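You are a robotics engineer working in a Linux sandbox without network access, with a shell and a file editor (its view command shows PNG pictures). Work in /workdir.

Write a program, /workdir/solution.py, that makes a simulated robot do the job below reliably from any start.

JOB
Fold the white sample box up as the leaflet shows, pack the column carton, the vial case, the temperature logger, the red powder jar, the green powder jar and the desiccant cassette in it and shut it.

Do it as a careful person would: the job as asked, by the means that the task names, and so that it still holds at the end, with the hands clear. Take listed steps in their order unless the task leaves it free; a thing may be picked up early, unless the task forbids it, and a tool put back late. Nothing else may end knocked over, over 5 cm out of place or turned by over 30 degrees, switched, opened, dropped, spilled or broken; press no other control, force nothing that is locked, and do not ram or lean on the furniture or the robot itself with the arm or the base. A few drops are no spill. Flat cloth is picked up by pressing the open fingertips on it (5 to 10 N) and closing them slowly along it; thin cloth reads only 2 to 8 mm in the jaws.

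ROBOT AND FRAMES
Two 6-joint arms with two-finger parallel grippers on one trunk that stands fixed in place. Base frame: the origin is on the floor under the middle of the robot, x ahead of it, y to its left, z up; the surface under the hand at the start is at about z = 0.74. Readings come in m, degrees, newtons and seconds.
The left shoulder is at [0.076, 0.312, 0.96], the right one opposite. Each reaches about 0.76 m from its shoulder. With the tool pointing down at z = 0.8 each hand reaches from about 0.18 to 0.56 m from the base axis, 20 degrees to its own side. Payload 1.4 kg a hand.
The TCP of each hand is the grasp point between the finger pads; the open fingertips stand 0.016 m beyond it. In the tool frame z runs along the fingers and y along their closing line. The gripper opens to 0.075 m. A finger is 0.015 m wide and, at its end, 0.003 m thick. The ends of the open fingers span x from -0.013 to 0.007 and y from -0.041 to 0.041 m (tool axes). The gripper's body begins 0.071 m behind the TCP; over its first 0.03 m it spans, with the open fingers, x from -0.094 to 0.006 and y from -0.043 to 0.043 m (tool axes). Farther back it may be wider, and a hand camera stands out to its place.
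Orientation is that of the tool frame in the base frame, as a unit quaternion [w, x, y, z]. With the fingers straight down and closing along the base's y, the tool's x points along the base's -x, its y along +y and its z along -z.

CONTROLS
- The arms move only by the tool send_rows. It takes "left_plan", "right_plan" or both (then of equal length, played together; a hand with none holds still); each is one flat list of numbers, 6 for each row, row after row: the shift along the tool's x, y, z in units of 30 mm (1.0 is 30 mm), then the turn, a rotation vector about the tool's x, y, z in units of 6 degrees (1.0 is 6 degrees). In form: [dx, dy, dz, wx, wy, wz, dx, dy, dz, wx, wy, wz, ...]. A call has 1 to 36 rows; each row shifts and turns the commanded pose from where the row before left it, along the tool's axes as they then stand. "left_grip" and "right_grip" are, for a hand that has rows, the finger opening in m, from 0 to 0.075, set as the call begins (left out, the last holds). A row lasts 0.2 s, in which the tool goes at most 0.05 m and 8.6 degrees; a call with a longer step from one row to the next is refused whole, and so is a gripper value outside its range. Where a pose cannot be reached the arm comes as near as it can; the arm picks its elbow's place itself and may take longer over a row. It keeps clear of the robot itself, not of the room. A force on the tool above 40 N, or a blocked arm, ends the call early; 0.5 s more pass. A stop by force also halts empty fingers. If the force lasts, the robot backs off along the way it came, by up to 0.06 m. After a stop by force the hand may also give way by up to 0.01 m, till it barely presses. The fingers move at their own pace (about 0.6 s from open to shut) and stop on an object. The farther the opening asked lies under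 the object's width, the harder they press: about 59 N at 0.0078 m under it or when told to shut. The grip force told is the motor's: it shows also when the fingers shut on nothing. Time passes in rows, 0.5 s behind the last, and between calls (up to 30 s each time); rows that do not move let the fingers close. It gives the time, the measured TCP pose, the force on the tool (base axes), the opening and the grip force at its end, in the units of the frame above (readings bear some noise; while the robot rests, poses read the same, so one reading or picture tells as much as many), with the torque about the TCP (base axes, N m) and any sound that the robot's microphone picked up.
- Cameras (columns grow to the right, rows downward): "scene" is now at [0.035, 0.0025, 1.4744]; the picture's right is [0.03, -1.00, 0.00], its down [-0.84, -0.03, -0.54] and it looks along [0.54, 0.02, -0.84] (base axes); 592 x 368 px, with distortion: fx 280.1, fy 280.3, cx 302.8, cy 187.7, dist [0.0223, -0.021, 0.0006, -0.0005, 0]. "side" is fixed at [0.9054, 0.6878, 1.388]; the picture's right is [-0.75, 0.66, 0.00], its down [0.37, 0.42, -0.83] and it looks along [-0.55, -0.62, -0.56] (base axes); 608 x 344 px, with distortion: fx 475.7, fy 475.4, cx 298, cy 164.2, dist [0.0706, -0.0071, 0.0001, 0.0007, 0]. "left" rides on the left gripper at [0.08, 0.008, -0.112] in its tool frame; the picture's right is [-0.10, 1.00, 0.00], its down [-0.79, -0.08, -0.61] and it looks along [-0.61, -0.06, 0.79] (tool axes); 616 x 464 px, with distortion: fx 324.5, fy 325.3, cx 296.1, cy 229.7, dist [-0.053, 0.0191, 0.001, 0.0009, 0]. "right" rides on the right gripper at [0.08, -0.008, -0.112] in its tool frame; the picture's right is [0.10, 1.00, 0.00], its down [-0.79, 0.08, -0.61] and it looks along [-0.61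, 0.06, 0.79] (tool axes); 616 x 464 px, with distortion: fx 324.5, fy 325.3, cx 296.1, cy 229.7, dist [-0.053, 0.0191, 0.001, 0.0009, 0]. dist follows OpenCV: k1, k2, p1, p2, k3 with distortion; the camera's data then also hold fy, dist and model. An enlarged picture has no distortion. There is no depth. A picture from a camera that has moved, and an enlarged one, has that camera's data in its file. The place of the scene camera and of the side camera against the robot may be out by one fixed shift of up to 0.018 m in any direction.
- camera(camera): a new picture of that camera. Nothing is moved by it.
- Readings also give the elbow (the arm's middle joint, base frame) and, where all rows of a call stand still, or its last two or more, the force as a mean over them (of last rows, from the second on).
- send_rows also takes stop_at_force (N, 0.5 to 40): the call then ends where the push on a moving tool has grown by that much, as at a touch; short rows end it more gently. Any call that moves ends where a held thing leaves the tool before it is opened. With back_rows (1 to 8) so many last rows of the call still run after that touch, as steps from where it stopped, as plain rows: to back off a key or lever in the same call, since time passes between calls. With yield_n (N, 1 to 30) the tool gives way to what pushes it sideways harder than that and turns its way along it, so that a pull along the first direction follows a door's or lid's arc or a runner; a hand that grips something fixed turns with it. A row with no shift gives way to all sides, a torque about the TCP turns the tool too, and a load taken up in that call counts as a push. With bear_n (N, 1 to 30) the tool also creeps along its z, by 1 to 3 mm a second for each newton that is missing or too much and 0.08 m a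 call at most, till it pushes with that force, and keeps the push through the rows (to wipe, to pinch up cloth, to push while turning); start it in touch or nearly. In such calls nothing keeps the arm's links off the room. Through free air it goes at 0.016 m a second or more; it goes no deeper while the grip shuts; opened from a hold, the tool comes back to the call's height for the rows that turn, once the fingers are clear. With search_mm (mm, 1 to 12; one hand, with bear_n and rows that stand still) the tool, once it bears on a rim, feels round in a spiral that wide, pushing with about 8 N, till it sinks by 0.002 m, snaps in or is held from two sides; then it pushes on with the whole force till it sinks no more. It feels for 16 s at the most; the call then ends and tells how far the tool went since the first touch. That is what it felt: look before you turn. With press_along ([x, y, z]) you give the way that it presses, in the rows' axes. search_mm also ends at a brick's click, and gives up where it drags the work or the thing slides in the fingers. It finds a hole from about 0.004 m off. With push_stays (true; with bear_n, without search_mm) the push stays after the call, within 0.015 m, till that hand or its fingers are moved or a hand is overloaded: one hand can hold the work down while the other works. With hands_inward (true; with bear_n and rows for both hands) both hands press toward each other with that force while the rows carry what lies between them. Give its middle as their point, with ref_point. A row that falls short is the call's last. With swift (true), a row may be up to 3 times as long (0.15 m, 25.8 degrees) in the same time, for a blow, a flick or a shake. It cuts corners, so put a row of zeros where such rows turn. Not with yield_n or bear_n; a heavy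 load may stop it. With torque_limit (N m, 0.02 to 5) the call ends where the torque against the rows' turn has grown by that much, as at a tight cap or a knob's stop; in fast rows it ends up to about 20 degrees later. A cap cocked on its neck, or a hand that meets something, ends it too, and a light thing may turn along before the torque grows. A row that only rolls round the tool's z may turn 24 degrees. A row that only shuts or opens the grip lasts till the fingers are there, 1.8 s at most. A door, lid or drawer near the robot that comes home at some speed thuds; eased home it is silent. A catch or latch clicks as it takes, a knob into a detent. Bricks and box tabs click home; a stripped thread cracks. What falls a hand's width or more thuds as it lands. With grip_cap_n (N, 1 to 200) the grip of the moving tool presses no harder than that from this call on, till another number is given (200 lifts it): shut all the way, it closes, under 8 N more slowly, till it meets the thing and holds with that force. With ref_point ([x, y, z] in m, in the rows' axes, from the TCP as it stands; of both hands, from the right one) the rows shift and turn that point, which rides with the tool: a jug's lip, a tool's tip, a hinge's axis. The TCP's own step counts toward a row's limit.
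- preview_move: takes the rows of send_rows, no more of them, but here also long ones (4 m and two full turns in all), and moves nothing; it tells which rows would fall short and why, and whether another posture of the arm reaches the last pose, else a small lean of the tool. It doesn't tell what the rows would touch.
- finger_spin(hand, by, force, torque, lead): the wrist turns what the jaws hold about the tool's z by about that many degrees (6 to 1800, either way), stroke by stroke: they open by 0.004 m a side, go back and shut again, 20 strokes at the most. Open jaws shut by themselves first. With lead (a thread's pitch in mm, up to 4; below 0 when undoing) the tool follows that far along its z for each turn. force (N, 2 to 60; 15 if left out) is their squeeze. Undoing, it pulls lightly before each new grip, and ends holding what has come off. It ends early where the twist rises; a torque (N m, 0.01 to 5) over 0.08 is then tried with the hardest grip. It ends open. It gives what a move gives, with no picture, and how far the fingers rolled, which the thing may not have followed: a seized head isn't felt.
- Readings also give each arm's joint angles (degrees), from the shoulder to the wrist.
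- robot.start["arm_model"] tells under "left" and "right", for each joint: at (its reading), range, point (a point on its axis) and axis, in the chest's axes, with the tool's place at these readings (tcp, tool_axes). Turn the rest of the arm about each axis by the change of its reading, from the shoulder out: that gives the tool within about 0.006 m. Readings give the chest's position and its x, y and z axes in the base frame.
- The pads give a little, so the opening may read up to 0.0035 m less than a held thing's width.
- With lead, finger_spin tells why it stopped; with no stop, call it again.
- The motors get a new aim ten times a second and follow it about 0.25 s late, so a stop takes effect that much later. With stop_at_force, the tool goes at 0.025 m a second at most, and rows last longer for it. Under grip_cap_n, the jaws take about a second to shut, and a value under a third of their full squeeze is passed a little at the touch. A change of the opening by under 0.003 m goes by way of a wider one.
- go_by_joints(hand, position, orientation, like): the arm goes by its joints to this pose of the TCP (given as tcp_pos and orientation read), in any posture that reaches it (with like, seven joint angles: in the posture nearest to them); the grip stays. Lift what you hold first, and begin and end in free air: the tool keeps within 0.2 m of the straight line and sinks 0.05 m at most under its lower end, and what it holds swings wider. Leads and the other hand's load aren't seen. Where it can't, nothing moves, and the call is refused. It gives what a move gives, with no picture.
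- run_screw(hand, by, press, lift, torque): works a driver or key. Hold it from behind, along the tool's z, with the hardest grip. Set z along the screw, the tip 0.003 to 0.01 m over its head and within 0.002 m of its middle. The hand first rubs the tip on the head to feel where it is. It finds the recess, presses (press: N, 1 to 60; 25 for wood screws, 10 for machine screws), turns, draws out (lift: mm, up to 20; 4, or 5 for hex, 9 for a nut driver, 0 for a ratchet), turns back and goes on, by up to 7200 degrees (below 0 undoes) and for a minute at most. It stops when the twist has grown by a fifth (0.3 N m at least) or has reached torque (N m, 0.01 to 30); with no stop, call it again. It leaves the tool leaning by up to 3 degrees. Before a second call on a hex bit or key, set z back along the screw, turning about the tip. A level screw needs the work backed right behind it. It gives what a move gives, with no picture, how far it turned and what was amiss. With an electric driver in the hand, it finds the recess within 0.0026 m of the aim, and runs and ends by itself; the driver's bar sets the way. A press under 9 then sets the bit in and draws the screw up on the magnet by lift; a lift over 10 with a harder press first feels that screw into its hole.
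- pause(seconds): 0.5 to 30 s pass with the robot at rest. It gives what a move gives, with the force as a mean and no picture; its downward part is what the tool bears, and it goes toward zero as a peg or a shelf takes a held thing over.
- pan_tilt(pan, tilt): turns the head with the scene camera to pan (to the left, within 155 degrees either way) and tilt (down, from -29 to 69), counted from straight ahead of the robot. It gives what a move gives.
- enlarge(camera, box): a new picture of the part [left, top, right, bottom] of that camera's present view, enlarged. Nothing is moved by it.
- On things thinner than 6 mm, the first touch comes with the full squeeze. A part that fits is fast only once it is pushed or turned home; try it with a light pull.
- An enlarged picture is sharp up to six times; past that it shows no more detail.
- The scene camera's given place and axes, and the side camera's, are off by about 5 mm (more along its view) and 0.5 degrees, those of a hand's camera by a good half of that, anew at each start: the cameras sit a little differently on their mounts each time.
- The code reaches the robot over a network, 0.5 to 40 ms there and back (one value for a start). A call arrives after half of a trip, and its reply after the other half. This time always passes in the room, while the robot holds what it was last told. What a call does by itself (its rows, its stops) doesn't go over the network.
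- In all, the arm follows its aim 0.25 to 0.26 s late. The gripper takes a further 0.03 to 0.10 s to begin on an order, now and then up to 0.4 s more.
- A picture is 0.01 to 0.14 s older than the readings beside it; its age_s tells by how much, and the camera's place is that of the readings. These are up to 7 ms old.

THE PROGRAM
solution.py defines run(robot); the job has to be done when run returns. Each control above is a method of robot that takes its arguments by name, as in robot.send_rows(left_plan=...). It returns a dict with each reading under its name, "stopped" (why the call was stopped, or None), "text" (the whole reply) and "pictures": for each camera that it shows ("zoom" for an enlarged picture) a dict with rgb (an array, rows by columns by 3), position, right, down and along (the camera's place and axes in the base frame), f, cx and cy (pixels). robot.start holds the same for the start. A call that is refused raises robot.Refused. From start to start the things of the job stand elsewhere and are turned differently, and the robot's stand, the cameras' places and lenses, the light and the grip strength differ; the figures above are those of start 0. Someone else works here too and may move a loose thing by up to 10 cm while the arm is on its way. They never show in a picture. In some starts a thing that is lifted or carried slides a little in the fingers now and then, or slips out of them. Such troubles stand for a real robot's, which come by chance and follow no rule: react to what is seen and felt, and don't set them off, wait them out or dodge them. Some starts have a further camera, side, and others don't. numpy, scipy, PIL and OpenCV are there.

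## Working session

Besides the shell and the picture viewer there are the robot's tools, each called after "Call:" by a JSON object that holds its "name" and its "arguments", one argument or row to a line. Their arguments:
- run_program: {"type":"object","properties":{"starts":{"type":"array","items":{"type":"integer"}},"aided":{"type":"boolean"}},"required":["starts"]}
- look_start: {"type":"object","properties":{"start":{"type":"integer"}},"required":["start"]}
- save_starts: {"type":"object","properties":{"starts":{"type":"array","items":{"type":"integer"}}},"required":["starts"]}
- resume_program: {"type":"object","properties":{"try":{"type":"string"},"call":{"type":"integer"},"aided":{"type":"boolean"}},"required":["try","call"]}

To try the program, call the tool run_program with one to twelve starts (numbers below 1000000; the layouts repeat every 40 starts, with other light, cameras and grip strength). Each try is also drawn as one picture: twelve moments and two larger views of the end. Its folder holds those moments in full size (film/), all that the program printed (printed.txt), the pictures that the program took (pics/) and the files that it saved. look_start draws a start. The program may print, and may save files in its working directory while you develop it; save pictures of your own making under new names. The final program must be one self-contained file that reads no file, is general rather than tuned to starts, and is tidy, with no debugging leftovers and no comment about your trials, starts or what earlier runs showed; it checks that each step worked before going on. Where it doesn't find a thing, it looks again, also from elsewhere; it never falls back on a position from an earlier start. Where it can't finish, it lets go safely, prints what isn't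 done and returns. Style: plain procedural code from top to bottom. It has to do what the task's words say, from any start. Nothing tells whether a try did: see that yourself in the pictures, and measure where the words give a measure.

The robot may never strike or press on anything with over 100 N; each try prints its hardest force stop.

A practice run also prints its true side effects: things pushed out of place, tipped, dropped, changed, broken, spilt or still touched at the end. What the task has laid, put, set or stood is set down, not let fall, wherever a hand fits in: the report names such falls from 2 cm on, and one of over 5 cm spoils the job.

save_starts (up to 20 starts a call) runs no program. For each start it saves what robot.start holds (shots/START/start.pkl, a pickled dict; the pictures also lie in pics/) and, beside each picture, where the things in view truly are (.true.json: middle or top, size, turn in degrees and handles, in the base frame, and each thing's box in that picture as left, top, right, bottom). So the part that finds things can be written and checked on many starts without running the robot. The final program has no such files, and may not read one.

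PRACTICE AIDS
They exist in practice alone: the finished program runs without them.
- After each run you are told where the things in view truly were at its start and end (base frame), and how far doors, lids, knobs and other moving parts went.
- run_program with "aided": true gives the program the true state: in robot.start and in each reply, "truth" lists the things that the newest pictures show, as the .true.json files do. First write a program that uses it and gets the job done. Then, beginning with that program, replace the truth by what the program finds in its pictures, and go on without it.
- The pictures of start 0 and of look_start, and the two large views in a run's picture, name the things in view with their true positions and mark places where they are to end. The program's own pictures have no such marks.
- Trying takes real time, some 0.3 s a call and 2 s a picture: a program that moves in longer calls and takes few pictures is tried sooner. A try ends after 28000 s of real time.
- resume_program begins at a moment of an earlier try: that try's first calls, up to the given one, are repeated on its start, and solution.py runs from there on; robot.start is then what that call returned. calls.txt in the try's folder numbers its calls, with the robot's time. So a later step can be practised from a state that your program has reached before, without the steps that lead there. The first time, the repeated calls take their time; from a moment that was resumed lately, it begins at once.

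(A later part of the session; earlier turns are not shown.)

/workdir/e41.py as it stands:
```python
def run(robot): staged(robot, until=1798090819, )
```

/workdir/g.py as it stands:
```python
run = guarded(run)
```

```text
truly, at the start (base frame, m): white sample box middle [0.394, -0.183, 0.741], turned 170.0 degrees; column carton middle [0.474, 0.171, 0.754], turned -86.0 degrees; white sample box inside top [0.394, -0.185, 0.743], turned 170.0 degrees; vial case middle [0.403, 0.212, 0.754], turned -95.0 degrees; temperature logger middle [0.405, 0.118, 0.752], turned -9.0 degrees; red powder jar middle [0.331, 0.218, 0.754], turned -89.0 degrees; green powder jar middle [0.333, 0.118, 0.754], turned -89.0 degrees; desiccant cassette middle [0.274, 0.167, 0.753], turned -94.0 degrees; steel sample tray middle [0.374, 0.169, 0.746], turned -89.0 degrees; white sample box right front ear middle [0.289, -0.051, 0.741], turned to -0.0 degrees (shut 90.0, open 0.0); white sample box right side middle [0.27, -0.162, 0.741], turned to 0.0 degrees (shut 90.0, open 0.0); white sample box front wall middle [0.413, -0.074, 0.741], turned to -0.0 degrees (shut 90.0, open 0.0); white sample box wall top middle [0.417, -0.047, 0.741], turned to -0.0 degrees (shut 90.0, open 0.0); white sample box inner wall middle [0.422, -0.021, 0.741], turned to -0.0 degrees (shut 90.0, open 0.0); white sample box right back ear middle [0.252, -0.271, 0.741], turned to 0.0 degrees (shut 90.0, open 0.0); white sample box back wall middle [0.375, -0.293, 0.741], turned to -0.0 degrees (shut 90.0, open 0.0)
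truly, at the end (base frame, m): white sample box middle [0.369, -0.121, 0.741], turned 179.0 degrees; column carton middle [0.433, -0.128, 0.753], turned -90.0 degrees; white sample box inside top [0.369, -0.123, 0.743], turned 179.0 degrees; vial case middle [0.385, -0.166, 0.753], turned -91.0 degrees; temperature logger middle [0.392, -0.085, 0.751], turned -91.0 degrees; red powder jar middle [0.326, -0.172, 0.753], turned -90.0 degrees; green powder jar middle [0.311, -0.123, 0.753], turned -90.0 degrees; desiccant cassette middle [0.349, -0.086, 0.752], turned -91.0 degrees; white sample box right back ear middle [0.293, -0.203, 0.766], turned to 89.4 degrees (shut 90.0, open 0.0); white sample box back wall middle [0.368, -0.209, 0.766], turned to 87.4 degrees (shut 90.0, open 0.0); white sample box left back ear middle [0.443, -0.206, 0.766], turned to 89.4 degrees (shut 90.0, open 0.0); folded teal scrub top middle [0.419, 0.636, 0.769], turned -89.0 degrees; white sample box lid middle [0.369, -0.128, 0.788], turned to 93.9 degrees (shut 90.0, open 0.0); white sample box right lid wing middle [0.273, -0.124, 0.769], turned to 93.3 degrees (shut 90.0, open 0.0); steel sample tray middle [0.374, 0.169, 0.746], turned -89.0 degrees; white sample box right side middle [0.268, -0.119, 0.766], turned to 89.6 degrees (shut 90.0, open 0.0)
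truly, parts that move: white sample box right front ear turns from 90 (shut) to 0 (open) degrees: -0 at the start, -40.4 to 146.2 on the way, 89.6 at the end; white sample box right side turns from 90 (shut) to 0 (open) degrees: 0 at the start, 0 to 149.7 on the way, 89.6 at the end; white sample box front wall turns from 90 (shut) to 0 (open) degrees: -0 at the start, -0.2 to 90.6 on the way, 89.4 at the end; white sample box wall top turns from 90 (shut) to 0 (open) degrees: -0 at the start, -0.1 to 90.2 on the way, 88.3 at the end; white sample box inner wall turns from 90 (shut) to 0 (open) degrees: -0 at the start, -0.2 to 121.1 on the way, 90.9 at the end; white sample box right back ear turns from 90 (shut) to 0 (open) degrees: 0 at the start, -40.4 to 140.6 on the way, 89.4 at the end; white sample box back wall turns from 90 (shut) to 0 (open) degrees: -0 at the start, -1.8 to 87.4 on the way, 87.4 at the end; white sample box lid turns from 90 (shut) to 0 (open) degrees: 0 at the start, -0.2 to 93.9 on the way, 93.9 at the end
DONE

start 18: the program ran to its end; ended at 1406 s after 701 calls; force stops 2, the hardest at 40 N; side effects: none; picture: runs/084_start18/film.png
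truly, at the start (base frame, m): white sample box middle [0.445, -0.143, 0.741], turned -166.0 degrees; column carton middle [0.525, 0.204, 0.754], turned -84.0 degrees; white sample box inside top [0.445, -0.145, 0.743], turned -166.0 degrees; vial case middle [0.452, 0.241, 0.754], turned -93.0 degrees; temperature logger middle [0.458, 0.148, 0.752], turned -7.0 degrees; red powder jar middle [0.38, 0.245, 0.754], turned -87.0 degrees; green powder jar middle [0.386, 0.145, 0.754], turned -87.0 degrees; desiccant cassette middle [0.325, 0.192, 0.753], turned -92.0 degrees; steel sample tray middle [0.425, 0.198, 0.746], turned -87.0 degrees; white sample box right front ear middle [0.296, -0.063, 0.741], turned to -0.0 degrees (shut 90.0, open 0.0); white sample box right side middle [0.323, -0.173, 0.741], turned to 0.0 degrees (shut 90.0, open 0.0); white sample box wall top middle [0.412, -0.009, 0.741], turned to -0.0 degrees (shut 90.0, open 0.0); white sample box inner wall middle [0.406, 0.017, 0.741], turned to -0.0 degrees (shut 90.0, open 0.0); white sample box front wall middle [0.419, -0.036, 0.741], turned to -0.0 degrees (shut 90.0, open 0.0); white sample box right back ear middle [0.348, -0.28, 0.741], turned to 0.0 degrees (shut 90.0, open 0.0); white sample box left front ear middle [0.541, -0.005, 0.741], turned to -0.0 degrees (shut 90.0, open 0.0)
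truly, at the end (base frame, m): white sample box middle [0.356, -0.121, 0.741], turned 171.0 degrees; column carton middle [0.42, -0.136, 0.753], turned -98.0 degrees; white sample box inside top [0.356, -0.122, 0.743], turned 171.0 degrees; vial case middle [0.364, -0.166, 0.753], turned -99.0 degrees; temperature logger middle [0.382, -0.094, 0.751], turned -99.0 degrees; red powder jar middle [0.303, -0.168, 0.753], turned -96.0 degrees; green powder jar middle [0.297, -0.121, 0.753], turned -96.0 degrees; desiccant cassette middle [0.339, -0.083, 0.752], turned -99.0 degrees; white sample box lid flap middle [0.344, -0.2, 0.947], turned to 65.5 degrees (shut 90.0, open 0.0); white sample box lid middle [0.339, -0.227, 0.86], turned to 45.5 degrees (shut 90.0, open 0.0); white sample box right lid wing middle [0.247, -0.194, 0.861], turned to 91.6 degrees (shut 90.0, open 0.0); white sample box left lid wing middle [0.438, -0.224, 0.861], turned to 90.1 degrees (shut 90.0, open 0.0); white sample box back wall middle [0.34, -0.221, 0.76], turned to 50.9 degrees (shut 90.0, open 0.0); white sample box right back ear middle [0.269, -0.193, 0.766], turned to 86.4 degrees (shut 90.0, open 0.0); white sample box left back ear middle [0.417, -0.216, 0.766], turned to 86.4 degrees (shut 90.0, open 0.0); steel sample tray middle [0.425, 0.198, 0.746], turned -87.0 degrees
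truly, parts that move: white sample box right front ear turns from 90 (shut) to 0 (open) degrees: -0 at the start, -21.3 to 146.9 on the way, 89.6 at the end; white sample box right side turns from 90 (shut) to 0 (open) degrees: 0 at the start, 0 to 143.8 on the way, 89.1 at the end; white sample box wall top turns from 90 (shut) to 0 (open) degrees: -0 at the start, -0.1 to 91 on the way, 89.1 at the end; white sample box inner wall turns from 90 (shut) to 0 (open) degrees: -0 at the start, -0.4 to 122.6 on the way, 90 at the end; white sample box front wall turns from 90 (shut) to 0 (open) degrees: -0 at the start, -0.2 to 90.9 on the way, 89.4 at the end; white sample box right back ear turns from 90 (shut) to 0 (open) degrees: 0 at the start, -21.2 to 147.8 on the way, 86.4 at the end; white sample box left front ear turns from 90 (shut) to 0 (open) degrees: -0 at the start, -26.1 to 147.6 on the way, 89.6 at the end; white sample box right lid wing turns from 90 (shut) to 0 (open) degrees: 0 at the start, 0 to 157.6 on the way, 91.6 at the end
DONE

start 19: the program ran to its end; ended at 1322 s after 650 calls; force stops 1, the hardest at 40 N; side effects: none; picture: runs/084_start19/film.png
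truly, at the start (base frame, m): white sample box middle [0.435, -0.107, 0.741], turned 167.0 degrees; column carton middle [0.519, 0.212, 0.754], turned -87.0 degrees; white sample box inside top [0.434, -0.109, 0.743], turned 167.0 degrees; vial case middle [0.449, 0.254, 0.754], turned -96.0 degrees; temperature logger middle [0.449, 0.16, 0.752], turned -10.0 degrees; red powder jar middle [0.377, 0.262, 0.754], turned -90.0 degrees; green powder jar middle [0.377, 0.162, 0.754], turned -90.0 degrees; desiccant cassette middle [0.319, 0.212, 0.753], turned -95.0 degrees; white sample box right side middle [0.312, -0.079, 0.741], turned to 0.0 degrees (shut 90.0, open 0.0); white sample box right front ear middle [0.337, 0.031, 0.741], turned to -0.0 degrees (shut 90.0, open 0.0); white sample box right back ear middle [0.288, -0.186, 0.741], turned to 0.0 degrees (shut 90.0, open 0.0); steel sample tray middle [0.419, 0.212, 0.746], turned -90.0 degrees; white sample box front wall middle [0.459, 0.001, 0.741], turned to -0.0 degrees (shut 90.0, open 0.0); white sample box back wall middle [0.41, -0.215, 0.741], turned to -0.0 degrees (shut 90.0, open 0.0); white sample box wall top middle [0.466, 0.028, 0.741], turned to -0.0 degrees (shut 90.0, open 0.0); white sample box inner wall middle [0.472, 0.054, 0.741], turned to -0.0 degrees (shut 90.0, open 0.0)
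truly, at the end (base frame, m): white sample box middle [0.373, -0.097, 0.741], turned 179.0 degrees; column carton middle [0.44, -0.106, 0.753], turned -91.0 degrees; white sample box inside top [0.373, -0.099, 0.743], turned 179.0 degrees; vial case middle [0.389, -0.139, 0.753], turned -91.0 degrees; temperature logger middle [0.395, -0.065, 0.751], turned -91.0 degrees; red powder jar middle [0.329, -0.149, 0.753], turned -91.0 degrees; green powder jar middle [0.313, -0.102, 0.753], turned -92.0 degrees; desiccant cassette middle [0.352, -0.063, 0.752], turned -91.0 degrees; white sample box right back ear middle [0.297, -0.179, 0.766], turned to 89.4 degrees (shut 90.0, open 0.0); white sample box back wall middle [0.372, -0.185, 0.766], turned to 87.5 degrees (shut 90.0, open 0.0); white sample box left back ear middle [0.446, -0.182, 0.766], turned to 89.4 degrees (shut 90.0, open 0.0); steel sample tray middle [0.419, 0.212, 0.746], turned -90.0 degrees; white sample box lid middle [0.373, -0.104, 0.787], turned to 94.0 degrees (shut 90.0, open 0.0); white sample box right lid wing middle [0.277, -0.1, 0.769], turned to 93.2 degrees (shut 90.0, open 0.0)
truly, parts that move: white sample box right side turns from 90 (shut) to 0 (open) degrees: 0 at the start, 0 to 145.4 on the way, 89.7 at the end; white sample box right front ear turns from 90 (shut) to 0 (open) degrees: -0 at the start, -25.6 to 146.5 on the way, 89.6 at the end; white sample box right back ear turns from 90 (shut) to 0 (open) degrees: 0 at the start, -25.6 to 147.8 on the way, 89.4 at the end; white sample box front wall turns from 90 (shut) to 0 (open) degrees: -0 at the start, -0.2 to 89.9 on the way, 89.4 at the end; white sample box back wall turns from 90 (shut) to 0 (open) degrees: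 -0 at the start, -0.5 to 90.5 on the way, 87.5 at the end; white sample box wall top turns from 90 (shut) to 0 (open) degrees: -0 at the start, -0.1 to 96.6 on the way, 94.2 at the end; white sample box inner wall turns from 90 (shut) to 0 (open) degrees: -0 at the start, -0.3 to 108.7 on the way, 84.9 at the end; white sample box lid flap turns from 90 (shut) to 0 (open) degrees: 0 at the start, 0 to 120.9 on the way, 85.7 at the end
DONE
```

View /workdir/runs/084_start10/film.png

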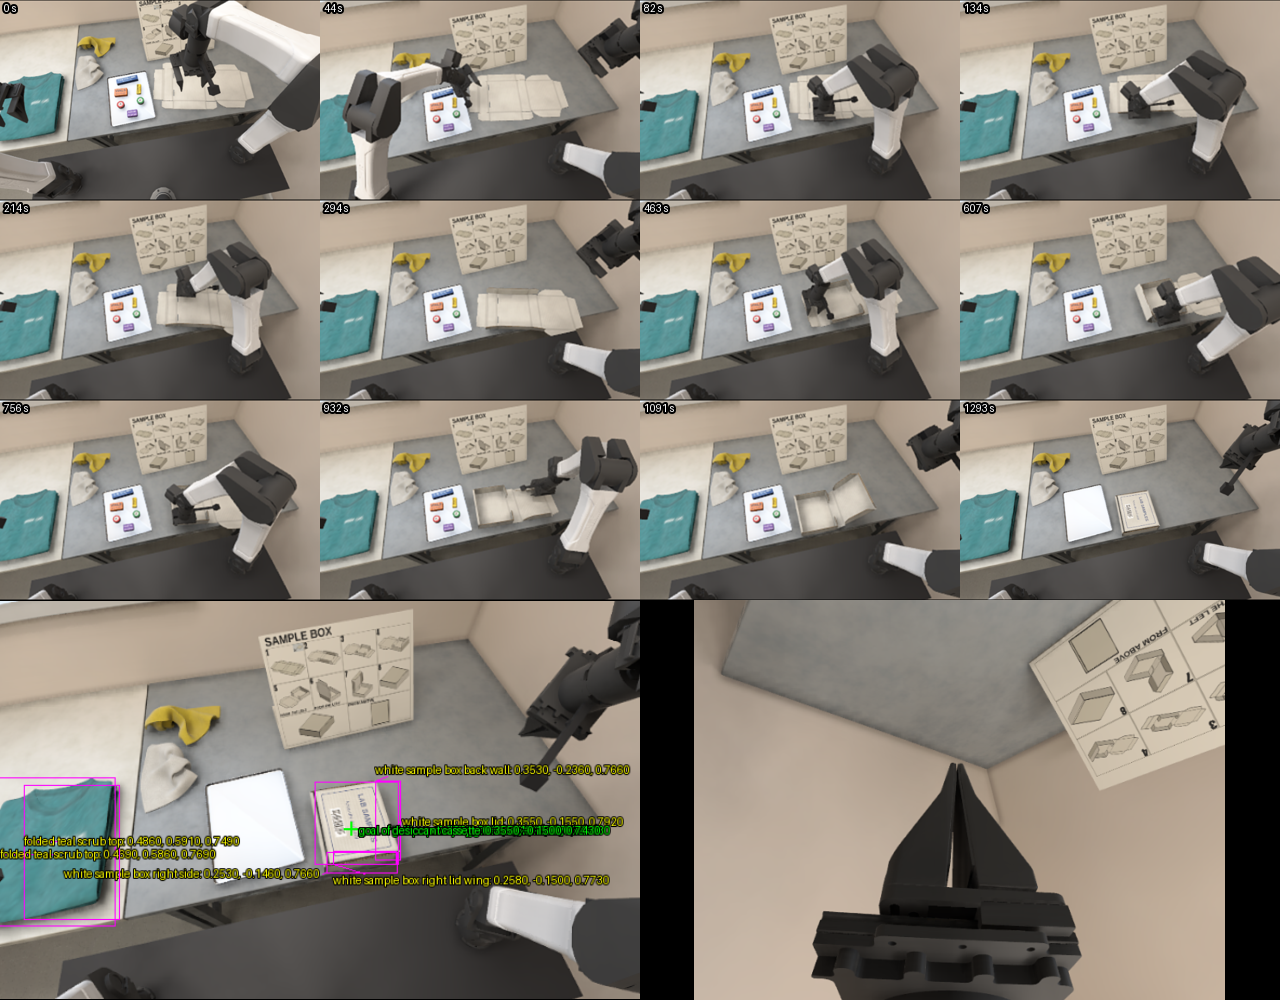

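```bash
cd /workdir; cp -r src src_084
grep TROUBLE runs/084_*/log.txt | cut -c1-220; for s in 0 2 4 7 10 12 13 14 15 16 18 19; do echo -n "$s: hems $(grep -c 'CHECKPOINT front' runs/084_start$s/log.txt) "; grep "CHECKPOINT s" runs/084_start$s/log.txt | awk '{printf "%s:%.0f ", $2,$4}'; echo; done; sed -n '/CHECKPOINT s3/,$p' runs/084_start7/log.txt | cut -c1-150 | grep -v "look #.* ()" | head -64
```

```text
runs/084_start13/log.txt:TROUBLE the desiccant cassette could not be packed nS~89 fS~89 nFE~90 fFE~90 nBE=85 fBE~85 F~90 T~84 I~97 B=41 L=4 nW=94 fW=96 LF=67 box [ 321. -175.    8.] 
runs/084_start15/log.txt:TROUBLE the lid would not stay up nS=90 fS~90 nFE~90 fFE~90 nBE=85 fBE~85 F~90 T~95 I~86 nW=94 fW=92 LF=66 box [ 342. -201.   22.] 
runs/084_start15/log.txt:TROUBLE the red powder jar could not be packed nS=90 fS~90 nFE~90 fFE~90 nBE=85 fBE~85 F~90 T~95 I~86 nW=94 fW=92 LF=66 box [ 343. -201.   22.] 
runs/084_start15/log.txt:TROUBLE the lid would not stay shut nS=90 fS~90 nFE~90 fFE~90 nBE=85 fBE=85 F~89 T~93 I~86 nW=93 fW=92 LF=20 box [ 356. -169.    1.] 
0: hems 1 s1_34:49 s2_211:409 s3_278:589 s4_430:890 s5_574:1178 s6_593:1235 s7_689:1391 s8_710:1441 
2: hems 1 s1_34:50 s2_153:298 s3_202:426 s4_340:703 s5_453:925 s6_483:1003 s7_579:1159 s8_600:1209 
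4: hems 1 s1_32:46 s2_230:461 s3_299:642 s4_445:931 s5_580:1207 s6_610:1284 s7_706:1438 s8_726:1487 
7: hems 4 s1_34:49 s2_157:306 s3_206:428 
10: hems 2 s1_34:47 s2_167:320 s3_216:451 s4_366:741 s5_505:1013 s6_535:1089 s7_632:1245 s8_652:1293 
12: hems 1 s1_34:50 s2_148:290 s3_199:430 s4_328:688 s5_464:950 s6_491:1026 s7_592:1194 s8_617:1247 
13: hems 2 s1_34:48 s2_255:464 s3_312:605 s4_503:993 s5_637:1255 s6_668:1338 s7_784:1522 s8_805:1574 
14: hems 1 s1_34:49 s2_200:395 s3_242:500 s4_384:789 s5_598:1219 s6_616:1273 s7_711:1419 s8_731:1467 
15: hems 2 s1_34:49 s2_197:386 s3_245:516 s4_425:863 s5_560:1130 s6_579:1188 s7_675:1349 s8_780:1618 
16: hems 1 s1_34:49 s2_166:315 s3_206:422 s4_363:732 s5_512:1021 s6_541:1096 s7_641:1254 s8_663:1304 
18: hems 2 s1_34:49 s2_183:354 s3_233:492 s4_402:837 s5_546:1124 s6_574:1197 s7_679:1360 s8_701:1406 
19: hems 2 s1_34:49 s2_163:316 s3_212:455 s4_355:741 s5_504:1042 s6_531:1116 s7_630:1274 s8_650:1322 
CHECKPOINT s3_206 t 427.7
   real 853 cpu 19
-- inner wall side 1 a0 room 27 P25
     firm d11 o54 r-3 f26 g10 I=-0 b-0
     roll d12 o53 r15 f26 g12 I=10 b-0
     roll d9 o30 r33 f25 g0 I=5 b-2
-- inner wall side 1 a8 room 27 P25
     firm d7 o47 r-3 f27 g11 I=7 b-4
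     roll d8 o46 r15 f27 g14 I=21 b-4
     roll d8 o45 r34 f27 g10 I=38 b-4
-- inner wall side 1 a20 room 27 P25
     roll d28 o64 r15 f24 g10 I=34 b-1
     roll d25 o54 r31 f23 g8 I=55 b-3
-- inner wall side 1 a32 room 27 P25
     roll d29 o27 r13 f23 g10 I=89 b-1
     roll d29 o22 r30 f26 g1 I=113 b-1
     draw d27 o19 r31 f20 g2 I=123 b-1
-- front wall side 1 a0 room 31 P25
     firm d-1 o50 r-3 f28 g11 F=1 b-3
     roll d1 o50 r14 f27 g15 F=18 b-3
     roll d2 o49 r34 f31 g14 F=37 b-3
     roll d15 o61 r15 f24 g9 F=38 b-1
     roll d14 o57 r31 f26 g8 F=58 b-1
#278 stand d6.6 o49.3 r32.9 g12 F=54 T=7 I=73 nS=84 fS=83 nFE=84 fFE=83 [-0. -4. -1.]
     roll d20 o46 r13 f23 g0 F=69 b-1
     roll d21 o45 r31 f26 g0 F=86 b-1
#291 stand d20.8 o45.3 r31.2 g0 F=86 T=5 I=70 nS=83 fS=82 nFE=89 fFE=89 [ 1. -1. -0.]
  make room -11 [ 392. -200.    0.]
  shifted wall
CHECKPOINT front307 t 626.1
     roll d35 o56 r15 f25 g8 F=74 b-1
     roll d35 o54 r31 f25 g0 F=90 b-1
#315 stand d35.5 o53.6 r31.0 g0 F=90 T=4 I=56 nS=82 fS=82 nFE=90 fFE=90 [ 0. -2. -0.]
#316 glance 56.0 d34.5 o53.6 r31.0 g0 F=90 T=4 I=56 nS=82 fS=82 nFE=90 fFE=90 [ 0. -0. -0.]
#317 upright d33.9 o54.9 r32.0 g0 F=89 T=4 I=56 nS=82 fS=82 nFE=90 fFE=90 [ 0. -0. -0.]
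#322 goal 57,61 at -83,61,59 roll27 F [ 0. -1. -3.] o46 g0 F=89 T=7 I=83 nS=82 fS=82 nFE=90 fFE=90 [ 0. -0. -0.]
#323 goal 57,53 at -80,64,47 roll27 F [-1.  1. -4.] o46 g1 F=89 T=10 I=108 nS=82 fS=82 nFE=90 fFE=90 [ 0. -0. -0.]
#324 goal 60,43 at -79,65,44 roll27 F [-1.  2. -8.] o46 g2 F=90 T=12 I=111 nS=83 fS=83 nFE=90 fFE=90 [ 0. -0. -0.]
  #325 STOP row 5 (left hand): the arm was blocked (hand on something o of 5
#325 goal 65,36 at -77,55,50 roll32 F [0. 0. 0.] o46 g1 F=79 T=8 I=102 nS=83 fS=83 nFE=88 fFE=88 [ 1. -2. -0.]
  peek #325 hem
CHECKPOINT front333 t 667.3
     roll d38 o54 r15 f24 g0 F=80 b-1
     roll d38 o54 r31 f24 g0 F=92 b-1
#341 stand d38.4 o53.6 r30.6 g0 F=92 T=6 I=70 nS=82 fS=83 nFE=104 fFE=105 [ 0. -2.  0.]
#342 glance 58.1 d37.3 o53.6 r30.6 g0 F=92 T=6 I=70 nS=82 fS=83 nFE=104 fFE=105 [ 1. -0.  0.]
#343 upright d37.6 o56.4 r30.9 g0 F=89 T=6 I=70 nS=82 fS=83 nFE=90 fFE=90 [ 1. -0.  0.]
#347 goal 57,61 at -82,61,58 roll27 F [ 0. -1. -2.] o46 g0 F=90 T=7 I=86 nS=82 fS=83 nFE=90 fFE=90 [ 1. -0.  0.]
#348 goal 57,53 at -81,64,47 roll26 F [-0.  0. -5.] o46 g1 F=89 T=10 I=108 nS=82 fS=83 nFE=89 fFE=89 [ 1. -2.  0.]
#349 goal 60,43 at -79,65,43 roll27 F [-1.  2. -8.] o46 g3 F=90 T=12 I=112 nS=83 fS=83 nFE=90 fFE=90 [ 1. -2.  0.]
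#350 goal 65,36 at -79,66,41 roll28 F [-0.  5. -9.] o46 g3 F=90 T=14 I=114 nS=83 fS=83 nFE=90 fFE=90 [ 1. -2.  0.]
  #351 STOP row 5 (left hand): the arm was blocked (hand on something o of 5
#351 goal 72,30 at -78,55,49 roll27 F [0. 0. 0.] o46 g2 F=80 T=9 I=103 nS=84 fS=84 nFE=88 fFE=88 [ 1. -2.  0.]
  peek #351 hem
  make room -5 [ 392. -200.    0.]
  shifted wall
CHECKPOINT front368 t 729.8
     roll d37 o55 r15 f23 g0 F=78 b-2
     roll d37 o55 r31 f25 g0 F=91 b-2
#376 stand d37.2 o54.6 r30.8 g0 F=91 T=5 I=70 nS=83 fS=84 nFE=91 fFE=92 [-0. -2. -0.]
#377 glance 57.8 d36.7 o54.6 r30.8 g0 F=91 T=5 I=70 nS=83 fS=84 nFE=91 fFE=92 [ 0. -1. -0.]
#378 upright d36.8 o56.4 r31.4 g0 F=89 T=5 I=70 nS=83 fS=84 nFE=90 fFE=90 [ 0. -1. -0.]
#384 goal 57,61 at -81,62,59 roll27 F [ 0. -2. -4.] o46 g1 F=90 T=7 I=82 nS=83 fS=84 nFE=90 fFE=90 [ 0. -1. -0.]
#385 goal 57,53 at -81,64,47 roll27 F [-1.  1. -4.] o46 g1 F=89 T=10 I=109 nS=83 fS=84 nFE=89 fFE=90 [ 0. -1. -0.]
```

```bash
cd /workdir; wc -l src/*.py; cat go.sh mk.sh
```

```text
  117 src/a_core.py
  328 src/b_move.py
   87 src/c_cam.py
  208 src/d_blank.py
   57 src/e_box.py
  198 src/f_look.py
   55 src/f_table.py
   90 src/g_things.py
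  116 src/h_shift.py
  229 src/i_crease.py
   68 src/j_ears.py
  154 src/k_front.py
  116 src/l_pack.py
  165 src/m_lid.py
   67 src/n_run.py
 2055 total
#!/bin/bash
# go.sh minutes [staged args]
echo "def run(robot): staged(robot, until=$(( $(date +%s) + 60*$1 )), $2)" > e41.py; ./mk.sh e41.py; date
#!/bin/bash
cd /workdir; cat src/*.py dev.py "$@" g.py > solution.py; python3 -m py_compile solution.py
```

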